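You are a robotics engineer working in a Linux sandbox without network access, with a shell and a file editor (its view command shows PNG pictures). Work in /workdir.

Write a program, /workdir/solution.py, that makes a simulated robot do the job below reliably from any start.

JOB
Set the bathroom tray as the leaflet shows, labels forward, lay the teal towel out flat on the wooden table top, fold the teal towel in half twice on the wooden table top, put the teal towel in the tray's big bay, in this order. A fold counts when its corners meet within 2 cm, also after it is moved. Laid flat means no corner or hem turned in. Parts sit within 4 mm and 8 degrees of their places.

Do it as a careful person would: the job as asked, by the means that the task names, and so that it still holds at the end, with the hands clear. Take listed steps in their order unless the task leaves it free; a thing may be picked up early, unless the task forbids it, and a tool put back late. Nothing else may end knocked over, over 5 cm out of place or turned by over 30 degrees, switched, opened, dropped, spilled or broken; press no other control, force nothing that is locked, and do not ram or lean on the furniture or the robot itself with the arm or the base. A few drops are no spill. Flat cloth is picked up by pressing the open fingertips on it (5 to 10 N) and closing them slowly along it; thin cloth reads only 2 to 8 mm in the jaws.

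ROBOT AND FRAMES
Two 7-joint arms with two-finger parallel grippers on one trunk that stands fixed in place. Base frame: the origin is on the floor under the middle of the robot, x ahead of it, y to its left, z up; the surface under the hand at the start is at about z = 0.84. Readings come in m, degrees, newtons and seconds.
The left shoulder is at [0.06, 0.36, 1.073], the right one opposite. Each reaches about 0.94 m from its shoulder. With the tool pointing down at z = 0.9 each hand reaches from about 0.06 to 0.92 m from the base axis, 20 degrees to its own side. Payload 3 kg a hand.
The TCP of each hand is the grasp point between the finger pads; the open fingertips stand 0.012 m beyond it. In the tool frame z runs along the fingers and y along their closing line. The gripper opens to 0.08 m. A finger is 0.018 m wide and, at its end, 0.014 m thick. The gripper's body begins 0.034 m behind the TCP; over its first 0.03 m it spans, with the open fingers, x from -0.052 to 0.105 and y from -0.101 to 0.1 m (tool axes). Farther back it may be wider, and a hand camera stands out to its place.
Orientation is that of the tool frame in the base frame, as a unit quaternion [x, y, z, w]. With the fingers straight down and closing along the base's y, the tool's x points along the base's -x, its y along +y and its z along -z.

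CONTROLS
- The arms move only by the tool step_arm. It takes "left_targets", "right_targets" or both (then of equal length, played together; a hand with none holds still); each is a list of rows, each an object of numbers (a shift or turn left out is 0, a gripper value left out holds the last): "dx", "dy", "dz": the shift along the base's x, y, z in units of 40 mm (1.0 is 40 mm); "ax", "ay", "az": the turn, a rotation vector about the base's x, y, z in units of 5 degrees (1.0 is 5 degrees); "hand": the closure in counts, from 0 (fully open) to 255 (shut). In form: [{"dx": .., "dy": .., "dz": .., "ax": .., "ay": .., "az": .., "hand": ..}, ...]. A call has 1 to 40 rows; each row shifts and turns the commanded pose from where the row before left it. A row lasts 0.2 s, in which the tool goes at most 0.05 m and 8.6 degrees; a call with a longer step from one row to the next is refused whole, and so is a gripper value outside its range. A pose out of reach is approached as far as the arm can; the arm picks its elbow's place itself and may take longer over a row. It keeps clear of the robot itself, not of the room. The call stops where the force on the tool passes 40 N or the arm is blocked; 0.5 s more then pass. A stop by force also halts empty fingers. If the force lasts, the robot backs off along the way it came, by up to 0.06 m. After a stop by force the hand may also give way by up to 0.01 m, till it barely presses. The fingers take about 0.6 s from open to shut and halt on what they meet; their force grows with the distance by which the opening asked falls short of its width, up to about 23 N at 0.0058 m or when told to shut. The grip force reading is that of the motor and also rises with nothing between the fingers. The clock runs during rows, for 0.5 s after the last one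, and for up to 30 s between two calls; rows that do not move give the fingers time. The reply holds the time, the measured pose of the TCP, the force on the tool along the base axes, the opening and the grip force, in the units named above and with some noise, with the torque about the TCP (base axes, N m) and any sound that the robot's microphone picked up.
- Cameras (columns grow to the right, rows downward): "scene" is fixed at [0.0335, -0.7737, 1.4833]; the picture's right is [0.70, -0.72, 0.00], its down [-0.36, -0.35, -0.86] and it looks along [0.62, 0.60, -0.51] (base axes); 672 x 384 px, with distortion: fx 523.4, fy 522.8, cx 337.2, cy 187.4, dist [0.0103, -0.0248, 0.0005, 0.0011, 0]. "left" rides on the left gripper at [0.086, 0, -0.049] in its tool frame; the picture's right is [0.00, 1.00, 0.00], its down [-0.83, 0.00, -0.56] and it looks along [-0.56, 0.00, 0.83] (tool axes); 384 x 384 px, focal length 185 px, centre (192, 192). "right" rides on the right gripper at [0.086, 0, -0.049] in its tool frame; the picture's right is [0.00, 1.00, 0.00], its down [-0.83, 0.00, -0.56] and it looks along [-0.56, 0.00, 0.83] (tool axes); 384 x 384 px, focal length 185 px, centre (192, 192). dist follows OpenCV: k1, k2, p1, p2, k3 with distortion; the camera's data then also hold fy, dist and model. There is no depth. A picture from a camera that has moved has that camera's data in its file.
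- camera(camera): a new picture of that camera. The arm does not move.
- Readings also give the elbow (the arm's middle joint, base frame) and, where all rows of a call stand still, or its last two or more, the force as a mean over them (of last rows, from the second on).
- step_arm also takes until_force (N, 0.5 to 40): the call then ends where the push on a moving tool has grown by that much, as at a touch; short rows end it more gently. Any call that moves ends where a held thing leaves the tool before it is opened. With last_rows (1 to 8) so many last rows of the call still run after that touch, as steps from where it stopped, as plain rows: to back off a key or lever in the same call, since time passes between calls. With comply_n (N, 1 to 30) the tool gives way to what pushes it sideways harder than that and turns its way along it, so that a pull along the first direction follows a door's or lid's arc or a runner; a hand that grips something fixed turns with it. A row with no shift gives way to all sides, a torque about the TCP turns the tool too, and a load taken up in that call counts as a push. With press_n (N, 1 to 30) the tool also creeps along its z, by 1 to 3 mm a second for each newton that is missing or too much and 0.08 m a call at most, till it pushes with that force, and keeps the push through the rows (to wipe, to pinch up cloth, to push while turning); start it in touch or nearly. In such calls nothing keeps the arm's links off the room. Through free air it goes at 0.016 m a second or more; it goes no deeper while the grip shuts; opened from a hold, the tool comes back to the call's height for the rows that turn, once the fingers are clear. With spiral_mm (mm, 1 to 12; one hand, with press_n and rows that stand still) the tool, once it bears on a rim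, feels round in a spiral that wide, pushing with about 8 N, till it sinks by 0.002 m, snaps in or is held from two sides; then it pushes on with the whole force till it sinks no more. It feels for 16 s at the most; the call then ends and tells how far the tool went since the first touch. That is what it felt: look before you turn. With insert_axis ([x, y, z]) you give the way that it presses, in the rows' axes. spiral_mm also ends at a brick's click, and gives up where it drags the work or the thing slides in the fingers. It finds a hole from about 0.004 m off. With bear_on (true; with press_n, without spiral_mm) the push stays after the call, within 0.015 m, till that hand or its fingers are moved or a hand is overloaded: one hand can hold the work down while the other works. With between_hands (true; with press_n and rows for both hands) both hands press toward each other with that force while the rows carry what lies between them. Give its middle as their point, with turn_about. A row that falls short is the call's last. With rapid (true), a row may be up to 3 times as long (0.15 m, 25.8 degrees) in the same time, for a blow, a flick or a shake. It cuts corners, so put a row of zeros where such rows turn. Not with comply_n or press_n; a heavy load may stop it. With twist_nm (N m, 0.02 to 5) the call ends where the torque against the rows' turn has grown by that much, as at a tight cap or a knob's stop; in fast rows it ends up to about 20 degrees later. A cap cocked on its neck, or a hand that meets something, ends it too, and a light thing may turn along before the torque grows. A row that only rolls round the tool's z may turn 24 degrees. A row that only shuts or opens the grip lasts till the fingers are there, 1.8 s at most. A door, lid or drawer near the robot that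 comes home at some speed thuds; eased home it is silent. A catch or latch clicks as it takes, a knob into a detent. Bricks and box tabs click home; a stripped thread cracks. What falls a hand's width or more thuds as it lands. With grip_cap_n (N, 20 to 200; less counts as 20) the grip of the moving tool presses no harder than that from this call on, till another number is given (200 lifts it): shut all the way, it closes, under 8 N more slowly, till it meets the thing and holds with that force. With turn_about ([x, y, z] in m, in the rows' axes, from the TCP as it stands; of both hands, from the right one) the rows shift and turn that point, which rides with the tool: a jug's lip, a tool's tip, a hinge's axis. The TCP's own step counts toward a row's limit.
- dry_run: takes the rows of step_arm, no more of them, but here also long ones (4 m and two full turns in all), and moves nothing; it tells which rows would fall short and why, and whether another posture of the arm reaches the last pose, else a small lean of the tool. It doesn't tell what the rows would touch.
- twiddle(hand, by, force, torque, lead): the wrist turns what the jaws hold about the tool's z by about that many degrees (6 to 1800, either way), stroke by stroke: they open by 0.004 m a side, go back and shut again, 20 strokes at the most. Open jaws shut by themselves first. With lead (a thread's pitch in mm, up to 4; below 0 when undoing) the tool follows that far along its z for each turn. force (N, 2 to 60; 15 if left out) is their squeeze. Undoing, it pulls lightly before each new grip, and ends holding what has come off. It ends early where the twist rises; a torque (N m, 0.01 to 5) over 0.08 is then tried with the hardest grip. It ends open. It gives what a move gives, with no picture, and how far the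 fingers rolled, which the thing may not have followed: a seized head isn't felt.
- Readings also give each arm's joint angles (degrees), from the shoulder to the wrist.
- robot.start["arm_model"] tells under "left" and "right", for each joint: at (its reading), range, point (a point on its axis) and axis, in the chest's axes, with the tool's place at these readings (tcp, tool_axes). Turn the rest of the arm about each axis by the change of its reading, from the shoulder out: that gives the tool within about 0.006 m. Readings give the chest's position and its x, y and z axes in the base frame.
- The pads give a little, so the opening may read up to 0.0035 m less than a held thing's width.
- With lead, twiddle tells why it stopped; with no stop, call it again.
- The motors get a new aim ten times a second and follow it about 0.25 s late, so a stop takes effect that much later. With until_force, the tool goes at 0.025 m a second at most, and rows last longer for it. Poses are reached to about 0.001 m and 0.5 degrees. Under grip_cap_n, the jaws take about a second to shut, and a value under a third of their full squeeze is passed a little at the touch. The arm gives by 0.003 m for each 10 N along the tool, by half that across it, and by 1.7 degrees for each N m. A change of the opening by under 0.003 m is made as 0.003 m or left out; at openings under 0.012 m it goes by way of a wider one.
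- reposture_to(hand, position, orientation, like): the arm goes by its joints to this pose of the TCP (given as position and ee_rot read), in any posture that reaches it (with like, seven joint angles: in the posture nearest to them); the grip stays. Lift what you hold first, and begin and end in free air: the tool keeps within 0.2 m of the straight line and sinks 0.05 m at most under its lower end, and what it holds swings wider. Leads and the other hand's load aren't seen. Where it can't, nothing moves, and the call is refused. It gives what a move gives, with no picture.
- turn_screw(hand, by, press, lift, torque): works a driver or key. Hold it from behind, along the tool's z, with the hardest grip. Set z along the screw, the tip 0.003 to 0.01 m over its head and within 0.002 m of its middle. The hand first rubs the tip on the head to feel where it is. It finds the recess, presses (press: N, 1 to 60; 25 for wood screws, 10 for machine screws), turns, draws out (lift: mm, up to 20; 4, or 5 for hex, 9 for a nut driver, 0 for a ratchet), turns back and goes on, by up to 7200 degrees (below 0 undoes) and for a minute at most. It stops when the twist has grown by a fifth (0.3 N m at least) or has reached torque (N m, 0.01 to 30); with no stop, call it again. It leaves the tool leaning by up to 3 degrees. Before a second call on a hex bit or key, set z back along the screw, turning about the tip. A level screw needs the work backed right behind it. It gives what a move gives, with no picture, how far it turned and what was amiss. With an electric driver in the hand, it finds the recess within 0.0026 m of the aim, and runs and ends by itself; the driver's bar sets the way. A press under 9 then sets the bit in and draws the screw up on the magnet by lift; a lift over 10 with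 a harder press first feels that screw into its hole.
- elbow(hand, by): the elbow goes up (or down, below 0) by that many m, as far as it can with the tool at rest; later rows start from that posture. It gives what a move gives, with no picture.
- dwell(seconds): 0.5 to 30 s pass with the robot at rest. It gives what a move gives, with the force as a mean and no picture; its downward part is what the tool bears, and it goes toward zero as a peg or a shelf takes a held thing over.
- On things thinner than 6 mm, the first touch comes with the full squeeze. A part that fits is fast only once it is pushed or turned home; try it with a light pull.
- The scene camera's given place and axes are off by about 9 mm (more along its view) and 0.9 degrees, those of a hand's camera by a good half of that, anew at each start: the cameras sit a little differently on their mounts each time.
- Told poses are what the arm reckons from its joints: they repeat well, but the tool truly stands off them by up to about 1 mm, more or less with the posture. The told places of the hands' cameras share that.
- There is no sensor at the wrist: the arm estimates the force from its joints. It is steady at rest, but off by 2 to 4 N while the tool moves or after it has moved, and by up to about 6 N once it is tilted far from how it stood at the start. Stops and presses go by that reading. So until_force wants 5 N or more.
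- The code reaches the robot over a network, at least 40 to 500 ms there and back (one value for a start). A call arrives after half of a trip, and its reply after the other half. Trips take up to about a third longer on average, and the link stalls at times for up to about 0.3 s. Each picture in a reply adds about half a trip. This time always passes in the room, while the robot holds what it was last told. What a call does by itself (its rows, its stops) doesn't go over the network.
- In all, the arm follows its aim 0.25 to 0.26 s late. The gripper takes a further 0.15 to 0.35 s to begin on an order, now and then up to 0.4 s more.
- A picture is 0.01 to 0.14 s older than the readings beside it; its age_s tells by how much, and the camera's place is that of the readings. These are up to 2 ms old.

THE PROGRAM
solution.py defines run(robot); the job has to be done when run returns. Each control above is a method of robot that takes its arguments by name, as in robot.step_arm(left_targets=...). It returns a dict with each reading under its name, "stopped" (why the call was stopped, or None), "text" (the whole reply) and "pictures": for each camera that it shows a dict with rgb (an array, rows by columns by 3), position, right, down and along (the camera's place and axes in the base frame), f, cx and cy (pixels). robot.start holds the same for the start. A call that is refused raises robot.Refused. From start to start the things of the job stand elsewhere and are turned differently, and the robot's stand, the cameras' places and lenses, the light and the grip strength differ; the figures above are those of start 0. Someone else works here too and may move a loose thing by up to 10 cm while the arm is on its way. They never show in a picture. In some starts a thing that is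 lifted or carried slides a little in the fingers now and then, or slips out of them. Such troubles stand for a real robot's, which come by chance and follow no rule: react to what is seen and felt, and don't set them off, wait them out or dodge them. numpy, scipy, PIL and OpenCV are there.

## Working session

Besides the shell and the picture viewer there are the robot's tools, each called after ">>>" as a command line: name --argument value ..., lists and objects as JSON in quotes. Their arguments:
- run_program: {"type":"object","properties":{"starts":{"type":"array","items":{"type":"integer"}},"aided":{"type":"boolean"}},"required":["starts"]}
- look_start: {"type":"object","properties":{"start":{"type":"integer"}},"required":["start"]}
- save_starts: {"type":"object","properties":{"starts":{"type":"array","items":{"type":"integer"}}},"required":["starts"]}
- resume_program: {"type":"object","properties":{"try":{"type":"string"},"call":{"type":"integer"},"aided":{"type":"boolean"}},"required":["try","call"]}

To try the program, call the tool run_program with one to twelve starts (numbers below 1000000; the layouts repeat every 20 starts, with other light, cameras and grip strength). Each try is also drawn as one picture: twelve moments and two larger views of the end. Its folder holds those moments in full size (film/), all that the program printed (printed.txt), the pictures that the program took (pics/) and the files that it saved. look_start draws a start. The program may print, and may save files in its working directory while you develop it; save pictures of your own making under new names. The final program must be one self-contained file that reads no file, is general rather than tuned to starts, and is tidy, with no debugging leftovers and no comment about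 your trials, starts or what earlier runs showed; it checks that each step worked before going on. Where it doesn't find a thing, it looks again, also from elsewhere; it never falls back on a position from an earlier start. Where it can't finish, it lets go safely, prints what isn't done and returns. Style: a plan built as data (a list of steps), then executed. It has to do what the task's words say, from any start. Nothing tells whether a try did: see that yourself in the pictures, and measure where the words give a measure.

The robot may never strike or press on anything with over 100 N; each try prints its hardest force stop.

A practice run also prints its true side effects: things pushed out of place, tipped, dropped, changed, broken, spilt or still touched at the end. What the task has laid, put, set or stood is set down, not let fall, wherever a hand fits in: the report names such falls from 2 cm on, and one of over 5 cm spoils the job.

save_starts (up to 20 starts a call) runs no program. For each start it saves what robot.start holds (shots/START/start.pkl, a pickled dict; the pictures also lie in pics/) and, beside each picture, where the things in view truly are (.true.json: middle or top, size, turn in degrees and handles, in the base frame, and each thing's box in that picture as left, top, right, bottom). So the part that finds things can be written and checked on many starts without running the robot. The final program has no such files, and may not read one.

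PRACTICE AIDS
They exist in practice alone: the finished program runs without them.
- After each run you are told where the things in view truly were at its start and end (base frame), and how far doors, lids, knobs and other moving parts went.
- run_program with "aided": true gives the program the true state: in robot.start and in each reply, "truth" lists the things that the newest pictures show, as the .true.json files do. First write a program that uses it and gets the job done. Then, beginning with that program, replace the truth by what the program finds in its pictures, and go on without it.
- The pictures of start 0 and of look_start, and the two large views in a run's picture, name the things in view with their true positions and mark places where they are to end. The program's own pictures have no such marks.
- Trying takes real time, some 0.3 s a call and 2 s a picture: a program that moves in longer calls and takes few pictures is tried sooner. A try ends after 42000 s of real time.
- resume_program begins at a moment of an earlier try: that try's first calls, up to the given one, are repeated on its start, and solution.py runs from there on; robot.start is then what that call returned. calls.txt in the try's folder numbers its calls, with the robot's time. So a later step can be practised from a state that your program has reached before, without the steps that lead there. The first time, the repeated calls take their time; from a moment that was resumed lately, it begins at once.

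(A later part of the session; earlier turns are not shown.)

>>> run_program --starts '[320,323,327,330,333,334]' --aided true

```text
start 320: the program ran to its end; ended at 21 s after 11 calls; force stops 0; side effects: none; picture: runs/020_start320/film.png
truly, at the start (base frame, m): shampoo refill middle [0.64, 0.005, 0.894], turned -60.0 degrees; shower gel refill middle [0.64, 0.12, 0.894], turned -125.0 degrees; body lotion refill middle [0.64, 0.062, 0.894], turned -70.0 degrees; tooth mug middle [0.55, 0.11, 0.887], turned -90.0 degrees; china soap dish middle [0.555, 0.018, 0.856], turned -10.0 degrees; lemon soap middle [0.467, 0.095, 0.856], turned -102.0 degrees; mug cover middle [0.465, 0.01, 0.854], turned -90.0 degrees; teal towel middle [0.561, -0.287, 0.86], its own corners [[0.641, -0.198, 0.843], [0.567, -0.272, 0.843], [0.389, -0.252, 0.843], [0.569, -0.449, 0.843]], 35% lying open; wooden table top top [0.795, -0.3, 0.84], turned -90.0 degrees; tray's big bay top [0.555, 0.064, 0.846], turned -90.0 degrees; small cream tub middle [0.522, 0.601, 0.902], turned -90.0 degrees; yellow t-shirt middle [0.518, 0.407, 0.89], its own corners (two of the hem, then the upper outer ends) [[0.51, 0.487, 0.858], [0.521, 0.416, 0.857], [0.42, 0.358, 0.857], [0.594, 0.462, 0.857]], the middle of its top edge [0.494, 0.32, 0.864], 20% lying open; small blue tub middle [0.509, 0.411, 0.894], turned -90.0 degrees; film sleeve middle [0.7, -0.6, 0.84], its own corners [[0.76, -0.68, 0.84], [0.76, -0.52, 0.84], [0.64, -0.52, 0.84], [0.64, -0.68, 0.84]], 100% lying open; face towel middle [0.82, 0.38, 1.039], its own corners [[0.952, 0.314, 1.037], [0.951, 0.319, 1.042], [0.69, 0.32, 1.043], [0.691, 0.316, 1.037]], 52% lying open; laundry scale pan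 middle [0.82, 0.38, 1.035], slid to 0.0003 (shut 0.0, open 0.03)
truly, at the end (base frame, m): shampoo refill middle [0.64, 0.005, 0.894], turned -60.0 degrees; shower gel refill middle [0.64, 0.12, 0.894], turned -125.0 degrees; body lotion refill middle [0.64, 0.062, 0.894], turned -70.0 degrees; tooth mug middle [0.55, 0.11, 0.887], turned -90.0 degrees; china soap dish middle [0.555, 0.018, 0.856], turned -10.0 degrees; lemon soap middle [0.467, 0.095, 0.856], turned -102.0 degrees; mug cover middle [0.465, 0.01, 0.854], turned -90.0 degrees; teal towel middle [0.561, -0.287, 0.86], its own corners [[0.641, -0.198, 0.843], [0.567, -0.272, 0.843], [0.389, -0.252, 0.843], [0.569, -0.449, 0.843]], 35% lying open; wooden table top top [0.795, -0.3, 0.84], turned -90.0 degrees; tray's big bay top [0.555, 0.064, 0.846], turned -90.0 degrees; wooden bathroom tray middle [0.555, 0.11, 0.855], turned -90.0 degrees; press stud middle [0.83, 0.005, 0.842], turned 90.0 degrees; press stud middle [0.83, 0.04, 0.842], turned 90.0 degrees; press stud middle [0.83, -0.03, 0.842], turned 90.0 degrees; press stud middle [0.83, 0.075, 0.842], turned 90.0 degrees; stud press lever middle [0.906, 0.06, 1.162], turned to -0.0 degrees (shut 0.0, open 38.0)
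truly, parts that move: laundry scale pan slides from 0 (shut) to 30 (open) mm: 0.3 at the start, 0.3 to 0.3 on the way, 0.3 at the end; stud press lever turns from 0 (shut) to 38 (open) degrees: -0 at the start, -0 to -0 on the way, -0 at the end

start 323: the program ran to its end; ended at 16 s after 11 calls; force stops 0; side effects: none; picture: runs/020_start323/film.png
truly, at the start (base frame, m): shampoo refill middle [0.532, -0.163, 0.888], turned 2.0 degrees; shower gel refill middle [0.561, 0.02, 0.894], turned 81.0 degrees; body lotion refill middle [0.59, -0.038, 0.894], turned -70.0 degrees; tooth mug middle [0.5, 0.01, 0.887], turned -90.0 degrees; china soap dish middle [0.505, -0.082, 0.856], turned -10.0 degrees; lemon soap middle [0.417, -0.005, 0.856], turned -102.0 degrees; mug cover middle [0.401, -0.095, 0.854], turned 75.0 degrees; teal towel middle [0.511, -0.387, 0.86], its own corners [[0.591, -0.298, 0.843], [0.517, -0.372, 0.843], [0.339, -0.352, 0.843], [0.519, -0.549, 0.843]], 35% lying open; wooden table top top [0.745, -0.4, 0.84], turned -90.0 degrees; tray's big bay top [0.505, -0.036, 0.846], turned -90.0 degrees; stud press lever middle [0.856, -0.04, 1.162], turned to -0.0 degrees (shut 0.0, open 38.0); wooden bathroom tray middle [0.505, 0.01, 0.855], turned -90.0 degrees; face towel middle [0.77, 0.28, 1.039], its own corners [[0.902, 0.214, 1.037], [0.901, 0.219, 1.042], [0.64, 0.22, 1.043], [0.641, 0.216, 1.037]], 52% lying open; laundry scale pan middle [0.77, 0.28, 1.035], slid to 0.0003 (shut 0.0, open 0.03); stud press ram middle [0.905, -0.04, 0.986], slid to -0.0 (shut 0.0, open 0.046); press stud middle [0.78, -0.025, 0.842], turned 90.0 degrees
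truly, at the end (base frame, m): shampoo refill middle [0.532, -0.163, 0.888], turned 2.0 degrees; shower gel refill middle [0.561, 0.02, 0.894], turned 81.0 degrees; body lotion refill middle [0.59, -0.038, 0.894], turned -70.0 degrees; tooth mug middle [0.5, 0.01, 0.887], turned -90.0 degrees; china soap dish middle [0.505, -0.082, 0.856], turned -10.0 degrees; lemon soap middle [0.417, -0.005, 0.856], turned -102.0 degrees; mug cover middle [0.401, -0.095, 0.854], turned 75.0 degrees; teal towel middle [0.511, -0.387, 0.86], its own corners [[0.591, -0.298, 0.843], [0.517, -0.372, 0.843], [0.339, -0.352, 0.843], [0.519, -0.549, 0.843]], 35% lying open; wooden table top top [0.745, -0.4, 0.84], turned -90.0 degrees; tray's big bay top [0.505, -0.036, 0.846], turned -90.0 degrees; wooden bathroom tray middle [0.505, 0.01, 0.855], turned -90.0 degrees; stud press ram middle [0.905, -0.04, 0.986], slid to -0.0 (shut 0.0, open 0.046); sponge middle [0.93, -0.25, 0.856]
truly, parts that move: stud press lever turns from 0 (shut) to 38 (open) degrees: -0 at the start, -0 to -0 on the way, -0 at the end; laundry scale pan slides from 0 (shut) to 30 (open) mm: 0.3 at the start, 0.3 to 0.3 on the way, 0.3 at the end; stud press ram slides from 0 (shut) to 46 (open) mm: -0 at the start, -0 to -0 on the way, -0 at the end

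start 327: the program ran to its end; ended at 18 s after 11 calls; force stops 0; side effects: none; picture: runs/020_start327/film.png
truly, at the start (base frame, m): shampoo refill middle [0.629, -0.134, 0.894], turned -60.0 degrees; shower gel refill middle [0.645, -0.051, 0.894], turned 66.0 degrees; body lotion refill middle [0.516, -0.208, 0.888], turned -154.0 degrees; tooth mug middle [0.55, -0.04, 0.887], turned -90.0 degrees; china soap dish middle [0.555, -0.132, 0.856], turned -10.0 degrees; mug cover middle [0.465, -0.14, 0.854], turned -90.0 degrees; teal towel middle [0.561, -0.437, 0.86], its own corners [[0.641, -0.348, 0.843], [0.567, -0.422, 0.843], [0.389, -0.402, 0.843], [0.569, -0.599, 0.843]], 35% lying open; wooden table top top [0.795, -0.45, 0.84], turned -90.0 degrees; tray's big bay top [0.555, -0.086, 0.846], turned -90.0 degrees; small cream tub middle [0.522, 0.451, 0.902], turned -90.0 degrees; yellow t-shirt middle [0.518, 0.257, 0.89], its own corners (two of the hem, then the upper outer ends) [[0.51, 0.337, 0.858], [0.521, 0.266, 0.857], [0.42, 0.208, 0.857], [0.594, 0.312, 0.857]], the middle of its top edge [0.494, 0.17, 0.864], 20% lying open; small blue tub middle [0.509, 0.261, 0.894], turned -90.0 degrees; face towel middle [0.82, 0.23, 1.039], its own corners [[0.952, 0.164, 1.037], [0.951, 0.169, 1.042], [0.69, 0.17, 1.043], [0.691, 0.166, 1.037]], 52% lying open
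truly, at the end (base frame, m): shampoo refill middle [0.629, -0.134, 0.894], turned -60.0 degrees; shower gel refill middle [0.645, -0.051, 0.894], turned 66.0 degrees; body lotion refill middle [0.516, -0.208, 0.888], turned -154.0 degrees; tooth mug middle [0.55, -0.04, 0.887], turned -90.0 degrees; china soap dish middle [0.555, -0.132, 0.856], turned -10.0 degrees; lemon soap middle [0.467, -0.055, 0.856], turned -102.0 degrees; mug cover middle [0.465, -0.14, 0.854], turned -90.0 degrees; teal towel middle [0.561, -0.437, 0.86], its own corners [[0.641, -0.348, 0.843], [0.567, -0.422, 0.843], [0.389, -0.402, 0.843], [0.569, -0.599, 0.843]], 35% lying open; wooden table top top [0.795, -0.45, 0.84], turned -90.0 degrees; tray's big bay top [0.555, -0.086, 0.846], turned -90.0 degrees; wooden bathroom tray middle [0.555, -0.04, 0.855], turned -90.0 degrees; press stud middle [0.83, -0.145, 0.842], turned 90.0 degrees; press stud middle [0.83, -0.11, 0.842], turned 90.0 degrees; press stud middle [0.83, -0.18, 0.842], turned 90.0 degrees; press stud middle [0.83, -0.075, 0.842], turned 90.0 degrees; stud press lever middle [0.906, -0.09, 1.162], turned to -0.0 degrees (shut 0.0, open 38.0)
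truly, parts that move: laundry scale pan slides from 0 (shut) to 30 (open) mm: 0.3 at the start, 0.3 to 0.3 on the way, 0.3 at the end; stud press lever turns from 0 (shut) to 38 (open) degrees: -0 at the start, -0 to -0 on the way, -0 at the end; stud press ram slides from 0 (shut) to 46 (open) mm: -0 at the start, -0 to -0 on the way, -0 at the end

start 330: the program ran to its end; ended at 21 s after 11 calls; force stops 0; side effects: none; picture: runs/020_start330/film.png
truly, at the start (base frame, m): shampoo refill middle [0.49, -0.007, 0.888], turned 51.0 degrees; shower gel refill middle [0.591, 0.19, 0.894], turned -13.0 degrees; body lotion refill middle [0.583, 0.044, 0.894], turned 118.0 degrees; tooth mug middle [0.515, 0.175, 0.887], turned -179.0 degrees; china soap dish middle [0.505, 0.068, 0.856], turned -10.0 degrees; lemon soap middle [0.409, -0.043, 0.85], turned -155.0 degrees; mug cover middle [0.415, 0.06, 0.854], turned -90.0 degrees; teal towel middle [0.511, -0.237, 0.86], its own corners [[0.591, -0.148, 0.843], [0.517, -0.222, 0.843], [0.339, -0.202, 0.843], [0.519, -0.399, 0.843]], 35% lying open; wooden table top top [0.745, -0.25, 0.84], turned -90.0 degrees; tray's big bay top [0.505, 0.114, 0.846], turned -90.0 degrees; wooden bathroom tray middle [0.505, 0.16, 0.855], turned -90.0 degrees; stud press lever middle [0.856, 0.11, 1.162], turned to -0.0 degrees (shut 0.0, open 38.0); yellow t-shirt middle [0.468, 0.457, 0.89], its own corners (two of the hem, then the upper outer ends) [[0.46, 0.537, 0.858], [0.471, 0.466, 0.857], [0.37, 0.408, 0.857], [0.544, 0.512, 0.857]], the middle of its top edge [0.444, 0.37, 0.864], 20% lying open; face towel middle [0.769, 0.43, 1.039], its own corners [[0.902, 0.364, 1.037], [0.901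, 0.369, 1.042], [0.64, 0.37, 1.043], [0.64, 0.366, 1.037]], 52% lying open; laundry scale pan middle [0.77, 0.43, 1.035], slid to 0.0003 (shut 0.0, open 0.03); small blue tub middle [0.459, 0.461, 0.894], turned -90.0 degrees
truly, at the end (base frame, m): shampoo refill middle [0.49, -0.007, 0.888], turned 51.0 degrees; shower gel refill middle [0.591, 0.19, 0.894], turned -13.0 degrees; body lotion refill middle [0.583, 0.044, 0.894], turned 118.0 degrees; tooth mug middle [0.515, 0.175, 0.887], turned -179.0 degrees; china soap dish middle [0.505, 0.068, 0.856], turned -10.0 degrees; lemon soap middle [0.409, -0.043, 0.85], turned -155.0 degrees; mug cover middle [0.415, 0.06, 0.854], turned -90.0 degrees; teal towel middle [0.511, -0.237, 0.86], its own corners [[0.591, -0.148, 0.843], [0.517, -0.222, 0.843], [0.339, -0.202, 0.843], [0.519, -0.399, 0.843]], 35% lying open; wooden table top top [0.745, -0.25, 0.84], turned -90.0 degrees; tray's big bay top [0.505, 0.114, 0.846], turned -90.0 degrees; wooden bathroom tray middle [0.505, 0.16, 0.855], turned -90.0 degrees
truly, parts that move: stud press lever turns from 0 (shut) to 38 (open) degrees: -0 at the start, -0 to -0 on the way, -0 at the end; laundry scale pan slides from 0 (shut) to 30 (open) mm: 0.3 at the start, 0.3 to 0.3 on the way, 0.3 at the end; stud press ram slides from 0 (shut) to 46 (open) mm: -0 at the start, -0 to -0 on the way, -0 at the end

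start 333: the program ran to its end; ended at 19 s after 11 calls; force stops 0; side effects: none; picture: runs/020_start333/film.png
truly, at the start (base frame, m): shampoo refill middle [0.556, -0.111, 0.888], turned -138.0 degrees; shower gel refill middle [0.59, 0.07, 0.894], turned -125.0 degrees; body lotion refill middle [0.59, 0.012, 0.894], turned -70.0 degrees; tooth mug middle [0.484, 0.075, 0.887], turned -172.0 degrees; china soap dish middle [0.47, -0.036, 0.856], turned 173.0 degrees; lemon soap middle [0.399, 0.001, 0.856], turned -88.0 degrees; mug cover middle [0.392, -0.146, 0.848], turned 15.0 degrees; teal towel middle [0.511, -0.337, 0.86], its own corners [[0.591, -0.248, 0.843], [0.517, -0.322, 0.843], [0.339, -0.302, 0.843], [0.519, -0.499, 0.843]], 35% lying open; wooden table top top [0.745, -0.35, 0.84], turned -90.0 degrees; tray's big bay top [0.505, 0.014, 0.846], turned -90.0 degrees; film sleeve middle [0.65, -0.65, 0.84], its own corners [[0.71, -0.73, 0.84], [0.71, -0.57, 0.84], [0.59, -0.57, 0.84], [0.59, -0.73, 0.84]], 100% lying open; wooden bathroom tray middle [0.505, 0.06, 0.855], turned -90.0 degrees; stud press lever middle [0.856, 0.01, 1.162], turned to -0.0 degrees (shut 0.0, open 38.0); bathroom tray leaflet middle [0.845, -0.475, 0.973], turned -90.0 degrees
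truly, at the end (base frame, m): shampoo refill middle [0.556, -0.111, 0.888], turned -138.0 degrees; shower gel refill middle [0.59, 0.07, 0.894], turned -125.0 degrees; body lotion refill middle [0.59, 0.012, 0.894], turned -70.0 degrees; tooth mug middle [0.484, 0.075, 0.887], turned -172.0 degrees; china soap dish middle [0.47, -0.036, 0.856], turned 173.0 degrees; lemon soap middle [0.399, 0.001, 0.856], turned -88.0 degrees; mug cover middle [0.392, -0.146, 0.848], turned 15.0 degrees; teal towel middle [0.511, -0.337, 0.86], its own corners [[0.591, -0.248, 0.843], [0.517, -0.322, 0.843], [0.339, -0.302, 0.843], [0.519, -0.499, 0.843]], 35% lying open; wooden table top top [0.745, -0.35, 0.84], turned -90.0 degrees; tray's big bay top [0.505, 0.014, 0.846], turned -90.0 degrees; wooden bathroom tray middle [0.505, 0.06, 0.855], turned -90.0 degrees; press stud middle [0.78, -0.08, 0.842], turned 90.0 degrees; press stud middle [0.78, -0.045, 0.842], turned 90.0 degrees; stud press ram middle [0.905, 0.01, 0.986], slid to -0.0 (shut 0.0, open 0.046); sponge middle [0.93, -0.2, 0.856]
truly, parts that move: stud press lever turns from 0 (shut) to 38 (open) degrees: -0 at the start, -0 to -0 on the way, -0 at the end; laundry scale pan slides from 0 (shut) to 30 (open) mm: 0.3 at the start, 0.3 to 0.3 on the way, 0.3 at the end; stud press ram slides from 0 (shut) to 46 (open) mm: -0 at the start, -0 to -0 on the way, -0 at the end

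start 334: the program ran to its end; ended at 17 s after 11 calls; force stops 0; side effects: none; picture: runs/020_start334/film.png
truly, at the start (base frame, m): shampoo refill middle [0.45, -0.059, 0.888], turned 149.0 degrees; shower gel refill middle [0.54, 0.145, 0.894], turned -111.0 degrees; body lotion refill middle [0.54, 0.062, 0.894], turned -70.0 degrees; tooth mug middle [0.45, 0.11, 0.887], turned -90.0 degrees; china soap dish middle [0.455, 0.018, 0.856], turned -10.0 degrees; lemon soap middle [0.356, 0.013, 0.856], turned 164.0 degrees; mug cover middle [0.36, -0.082, 0.848], turned -153.0 degrees; teal towel middle [0.461, -0.287, 0.86], its own corners [[0.541, -0.198, 0.843], [0.467, -0.272, 0.843], [0.289, -0.252, 0.843], [0.469, -0.449, 0.843]], 35% lying open; wooden table top top [0.695, -0.3, 0.84], turned -90.0 degrees; tray's big bay top [0.455, 0.064, 0.846], turned -90.0 degrees; small cream tub middle [0.422, 0.601, 0.902], turned -90.0 degrees; yellow t-shirt middle [0.418, 0.407, 0.89], its own corners (two of the hem, then the upper outer ends) [[0.41, 0.487, 0.858], [0.421, 0.415, 0.857], [0.32, 0.358, 0.857], [0.494, 0.462, 0.857]], the middle of its top edge [0.394, 0.32, 0.864], 20% lying open; small blue tub middle [0.409, 0.411, 0.894], turned -90.0 degrees; face towel middle [0.72, 0.38, 1.039], its own corners [[0.852, 0.314, 1.037], [0.851, 0.319, 1.042], [0.59, 0.32, 1.043], [0.591, 0.316, 1.037]], 52% lying open; laundry scale pan middle [0.72, 0.38, 1.035], slid to 0.0003 (shut 0.0, open 0.03); laundry scale middle [0.716, 0.38, 0.915], turned -90.0 degrees
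truly, at the end (base frame, m): shampoo refill middle [0.45, -0.059, 0.888], turned 149.0 degrees; shower gel refill middle [0.54, 0.145, 0.894], turned -111.0 degrees; body lotion refill middle [0.54, 0.062, 0.894], turned -70.0 degrees; tooth mug middle [0.45, 0.11, 0.887], turned -90.0 degrees; china soap dish middle [0.455, 0.018, 0.856], turned -10.0 degrees; lemon soap middle [0.356, 0.013, 0.856], turned 164.0 degrees; mug cover middle [0.36, -0.082, 0.848], turned -153.0 degrees; teal towel middle [0.461, -0.287, 0.86], its own corners [[0.541, -0.198, 0.843], [0.467, -0.272, 0.843], [0.289, -0.252, 0.843], [0.469, -0.449, 0.843]], 35% lying open; wooden table top top [0.695, -0.3, 0.84], turned -90.0 degrees; tray's big bay top [0.455, 0.064, 0.846], turned -90.0 degrees; wooden bathroom tray middle [0.455, 0.11, 0.855], turned -90.0 degrees; stud press lever middle [0.806, 0.06, 1.162], turned to -0.0 degrees (shut 0.0, open 38.0); stud press ram middle [0.855, 0.06, 0.986], slid to -0.0 (shut 0.0, open 0.046); film sleeve middle [0.6, -0.6, 0.84], its own corners [[0.66, -0.68, 0.84], [0.66, -0.52, 0.84], [0.54, -0.52, 0.84], [0.54, -0.68, 0.84]], 100% lying open
truly, parts that move: laundry scale pan slides from 0 (shut) to 30 (open) mm: 0.3 at the start, 0.3 to 0.3 on the way, 0.3 at the end; stud press lever turns from 0 (shut) to 38 (open) degrees: -0 at the start, -0 to -0 on the way, -0 at the end; stud press ram slides from 0 (shut) to 46 (open) mm: -0 at the start, -0 to -0 on the way, -0 at the end
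```

```bash
cd /workdir; for r in $(ls -dv runs/020_*); do echo "## $r"; cat $r/log.txt | cut -c1-200 | grep -v '^   fit' | grep -v ' p4 loc' | sed 's/ bottle//' | tail -8; done
```

```text
## runs/020_start320
           ~~~~~~~~~~~^^^^^^^^^^^^^^^^^^^^^^^^^^^^^^^^^^^^^^^^^^^^^^^^^^^^^^^^^^^^^^^^^^^^^^^^^^^^^^^^^^^^^^^^^^^^^^^^^^^^^^^^^
  File "solution.py", line 1172, in g
    r=f(s,*a,**k)
  File "solution.py", line 828, in locate
    for place in [near] * (near is not None) + spot_part(views, part, chart, base, self.hidden(views, part, near)) * (span > 0):
                                               ~~~~~~~~~~~~~~~~~~~~~~~~~~~~~~~~~~~~~~~~~~~~~~~~~~~~~~~~~~~~~~~~~~~~^~~~~~~~~~~~
TypeError: can't multiply sequence by non-int of type 'numpy.bool'

## runs/020_start323
           ~~~~~~~~~~~^^^^^^^^^^^^^^^^^^^^^^^^^^^^^^^^^^^^^^^^^^^^^^^^^^^^^^^^^^^^^^^^^^^^^^^^^^^^^^^^^^^^^^^^^^^^^^^^^^^^^^^^^
  File "solution.py", line 1172, in g
    r=f(s,*a,**k)
  File "solution.py", line 828, in locate
    for place in [near] * (near is not None) + spot_part(views, part, chart, base, self.hidden(views, part, near)) * (span > 0):
                                               ~~~~~~~~~~~~~~~~~~~~~~~~~~~~~~~~~~~~~~~~~~~~~~~~~~~~~~~~~~~~~~~~~~~~^~~~~~~~~~~~
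TypeError: can't multiply sequence by non-int of type 'numpy.bool'

## runs/020_start327
           ~~~~~~~~~~~^^^^^^^^^^^^^^^^^^^^^^^^^^^^^^^^^^^^^^^^^^^^^^^^^^^^^^^^^^^^^^^^^^^^^^^^^^^^^^^^^^^^^^^^^^^^^^^^^^^^^^^^^
  File "solution.py", line 1172, in g
    r=f(s,*a,**k)
  File "solution.py", line 828, in locate
    for place in [near] * (near is not None) + spot_part(views, part, chart, base, self.hidden(views, part, near)) * (span > 0):
                                               ~~~~~~~~~~~~~~~~~~~~~~~~~~~~~~~~~~~~~~~~~~~~~~~~~~~~~~~~~~~~~~~~~~~~^~~~~~~~~~~~
TypeError: can't multiply sequence by non-int of type 'numpy.bool'

## runs/020_start330
           ~~~~~~~~~~~^^^^^^^^^^^^^^^^^^^^^^^^^^^^^^^^^^^^^^^^^^^^^^^^^^^^^^^^^^^^^^^^^^^^^^^^^^^^^^^^^^^^^^^^^^^^^^^^^^^^^^^^^
  File "solution.py", line 1172, in g
    r=f(s,*a,**k)
  File "solution.py", line 828, in locate
    for place in [near] * (near is not None) + spot_part(views, part, chart, base, self.hidden(views, part, near)) * (span > 0):
                                               ~~~~~~~~~~~~~~~~~~~~~~~~~~~~~~~~~~~~~~~~~~~~~~~~~~~~~~~~~~~~~~~~~~~~^~~~~~~~~~~~
TypeError: can't multiply sequence by non-int of type 'numpy.bool'

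## runs/020_start333
           ~~~~~~~~~~~^^^^^^^^^^^^^^^^^^^^^^^^^^^^^^^^^^^^^^^^^^^^^^^^^^^^^^^^^^^^^^^^^^^^^^^^^^^^^^^^^^^^^^^^^^^^^^^^^^^^^^^^^
  File "solution.py", line 1172, in g
    r=f(s,*a,**k)
  File "solution.py", line 828, in locate
    for place in [near] * (near is not None) + spot_part(views, part, chart, base, self.hidden(views, part, near)) * (span > 0):
                                               ~~~~~~~~~~~~~~~~~~~~~~~~~~~~~~~~~~~~~~~~~~~~~~~~~~~~~~~~~~~~~~~~~~~~^~~~~~~~~~~~
TypeError: can't multiply sequence by non-int of type 'numpy.bool'

## runs/020_start334
           ~~~~~~~~~~~^^^^^^^^^^^^^^^^^^^^^^^^^^^^^^^^^^^^^^^^^^^^^^^^^^^^^^^^^^^^^^^^^^^^^^^^^^^^^^^^^^^^^^^^^^^^^^^^^^^^^^^^^
  File "solution.py", line 1172, in g
    r=f(s,*a,**k)
  File "solution.py", line 828, in locate
    for place in [near] * (near is not None) + spot_part(views, part, chart, base, self.hidden(views, part, near)) * (span > 0):
                                               ~~~~~~~~~~~~~~~~~~~~~~~~~~~~~~~~~~~~~~~~~~~~~~~~~~~~~~~~~~~~~~~~~~~~^~~~~~~~~~~~
TypeError: can't multiply sequence by non-int of type 'numpy.bool'
```

```bash
cd /workdir; ls dev; wc -l dev/*.py; cat dev/mk.sh; cat dev/core.py
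```

```text
core.py
dbg.py
dbgt.py
e1.py
e10.py
e11.py
e12.py
e13.py
e14.py
e2.py
e3.py
e4.py
e5.py
e6.py
e7.py
e8.py
e9.py
find.py
last.sh
lib0.py
mk.sh
mock.py
multi.sh
rect.py
room.py
see.py
show.py
t_like.py
t_plan.py
tray.py
tw0.py
vt.py
  182 dev/core.py
   35 dev/dbg.py
   33 dev/dbgt.py
   13 dev/e1.py
   25 dev/e10.py
   32 dev/e11.py
   27 dev/e12.py
    6 dev/e13.py
   36 dev/e14.py
   22 dev/e2.py
   10 dev/e3.py
   16 dev/e4.py
    8 dev/e5.py
   22 dev/e6.py
   66 dev/e7.py
   20 dev/e8.py
   13 dev/e9.py
  284 dev/find.py
  104 dev/lib0.py
   26 dev/mock.py
   13 dev/rect.py
  103 dev/room.py
  143 dev/see.py
   11 dev/show.py
   23 dev/t_like.py
   18 dev/t_plan.py
  405 dev/tray.py
   88 dev/tw0.py
   22 dev/vt.py
 1806 total
#!/bin/bash
cd /workdir; cat dev/core.py dev/see.py dev/find.py dev/room.py dev/tray.py ${X:-} dev/dbg.py dev/dbgt.py "$@" > solution.py; python3 -m py_compile solution.py && wc -l solution.py
import itertools
import math
from dataclasses import dataclass

import cv2
import numpy as np
from scipy import ndimage, optimize
from scipy.sparse import csgraph
from scipy.spatial.transform import Rotation

HANDS = ("left", "right")
SHOULDER = {"left": np.array([0.06, 0.36, 1.073]), "right": np.array([0.06, -0.36, 1.073])}
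SIDE = {"left": 1.0, "right": -1.0}
TOOL_DOWN = np.diag([-1.0, 1.0, -1.0])
TABLE = 0.84
FINGERTIP = 0.012
WRIST_REACH = 0.705


class Setback(Exception):
    """A step did not work out; it may be tried again."""


def unit(v):
    v = np.asarray(v, float)
    return v / max(np.linalg.norm(v), 1e-12)


def heading(v):
    return math.degrees(math.atan2(v[1], v[0]))


def towards(degrees):
    return np.array([math.cos(math.radians(degrees)), math.sin(math.radians(degrees))])


def left_of(v):
    return np.array([-v[1], v[0]])


def wrap(angle, period=360.0):
    return (angle + period / 2) % period - period / 2


def turned(v, degrees):
    """The plane vector or vectors v, turned about the origin."""
    c, s = towards(degrees)
    return np.asarray(v, float) @ np.array([[c, s], [-s, c]])


def pose(xy, z, yaw, lean=(0.0, 0.0)):
    """A tool pose: the TCP, the way its camera faces, and the way and degrees its fingers lean."""
    return np.array([xy[0], xy[1], z, yaw, lean[0], lean[1]], float)


def shifted(p, dx=0.0, dy=0.0, dz=0.0):
    return p + np.array([dx, dy, dz, 0, 0, 0])


def tool_axes(p):
    lean = Rotation.from_rotvec([p[5], -p[4], 0.0], degrees=True)
    return (lean * Rotation.from_euler("z", p[3], degrees=True)).as_matrix() @ TOOL_DOWN


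def bearing(hand, xy):
    return heading(np.asarray(xy[:2]) - SHOULDER[hand][:2])


def wrist_turn(hand, xy, yaw):
    """About what the last joint reads at this yaw; it goes from -209 to 119."""
    return SIDE[hand] * (yaw - bearing(hand, xy))


def easy_yaw(hand, xy, yaw, period=360.0):
    """The equivalent of the yaw that is nearest to the middle of the wrist's range."""
    middle = bearing(hand, xy) - 45.0 * SIDE[hand]
    return middle + wrap(yaw - middle, period)


def wrist_distance(hand, p):
    along = tool_axes(p)[:, 2]
    v = p[:3] - 0.207 * along - SHOULDER[hand]
    axial = v @ along
    return math.hypot(math.sqrt(max(v @ v - axial * axial, 0.0)) - 0.088, axial)


def in_reach(hand, p):
    """The pose, leaning away from the shoulder as far as is needed to reach it."""
    p = p.copy()
    for _ in range(70):
        if wrist_distance(hand, p) <= WRIST_REACH:
            break
        p[4:] += towards(bearing(hand, p))
    return p


def counts(opening):
    return float(np.clip(255.0 * (1.0 - opening / 0.08), 0.0, 255.0))


class Arms:
    """Moves the two arms along straight lines between poses and keeps the newest readings."""

    def __init__(self, robot):
        self.robot = robot
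        self.now = robot.start

    def call(self, control, **arguments):
        try:
            reply = getattr(self.robot, control)(**arguments)
        except self.robot.Refused as refusal:
            raise Setback(f"{control} was refused: {refusal}") from refusal
        if "left_position" in reply:
            self.now = reply
        return reply

    def axes(self, hand):
        return Rotation.from_quat(self.now[hand + "_ee_rot"]).as_matrix()

    def pose(self, hand):
        place, axes = np.array(self.now[hand + "_position"], float), self.axes(hand)
        lean = unit(axes[:2, 2]) * math.degrees(math.acos(np.clip(-axes[2, 2], -1, 1)))
        upright = Rotation.from_rotvec([-lean[1], lean[0], 0.0], degrees=True).as_matrix() @ axes
        about = bearing(hand, place) + SIDE[hand] * self.now[hand + "_joint angles"][6]
        return pose(place, place[2], about + wrap(heading(-upright[:, 0]) - about), lean)

    def width(self, hand):
        return self.now[hand + "_width"]

    def push(self, hand):
        return self.now[hand + "_ft_force"][2]

    def move(self, paths, step=0.045, turn=8.0, opening=None, rest=0, **options):
        """Takes each hand through its list of poses; the hands pass their poses together."""
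        paths = {h: [self.pose(h)] + list(np.atleast_2d(path)) for h, path in paths.items()}
        rows = {h: [] for h in paths}
        for leg in range(1, len(next(iter(paths.values())))):
            spans = [path[leg] - path[leg - 1] for path in paths.values()]
            need = max(max(np.linalg.norm(s[:3]) / step, np.linalg.norm(s[3:]) / turn) for s in spans)
            for hand, path in paths.items():
                stops = np.linspace(path[leg - 1], path[leg], max(1, math.ceil(need - 1e-6)) + 1)
                rows[hand] += [self.row(a, b) for a, b in zip(stops, stops[1:])]
        for hand_rows in rows.values():
            hand_rows += [{} for _ in range(rest)]
            if opening is not None:
                hand_rows[0]["hand"] = counts(opening)
        if step > 0.05 or turn > 8.3:
            options["rapid"] = True
        return self.play(rows, **options)

    def travel(self, paths, **options):
        """A brisk move through free air."""
        return self.move(paths, step=0.08, turn=20.0, **options)

    @staticmethod
    def row(a, b):
        turn = Rotation.from_matrix(tool_axes(b) @ tool_axes(a).T).as_rotvec(degrees=True)
        values = np.r_[(b[:3] - a[:3]) / 0.04, turn / 5.0]
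        return {key: float(v) for key, v in zip(("dx", "dy", "dz", "ax", "ay", "az"), values)}

    def play(self, rows, **options):
        for first in range(0, len(next(iter(rows.values()))), 40):
            reply = self.call("step_arm", **{h + "_targets": r[first:first + 40] for h, r in rows.items()}, **options)
            if reply["stopped"]:
                if "until_force" in options:
                    break
                raise Setback(reply["stopped"])
        return reply

    def grip(self, hands, openings, **options):
        """Takes the fingers through these openings with the arms at rest."""
        return self.play({h: [{"hand": counts(o)} for o in np.atleast_1d(openings)] for h in hands}, **options)

    def miss(self, hand, goal):
        """How far the hand stands from the pose: in m and in degrees."""
        turn = Rotation.from_matrix(tool_axes(goal) @ self.axes(hand).T).magnitude()
        return np.linalg.norm(self.pose(hand)[:3] - goal[:3]), math.degrees(turn)

    def check(self, hand, goal):
        distance, angle = self.miss(hand, goal)
        if distance > 0.008 or angle > 4.0:
            raise Setback(f"the {hand} hand fell short of its goal")
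```

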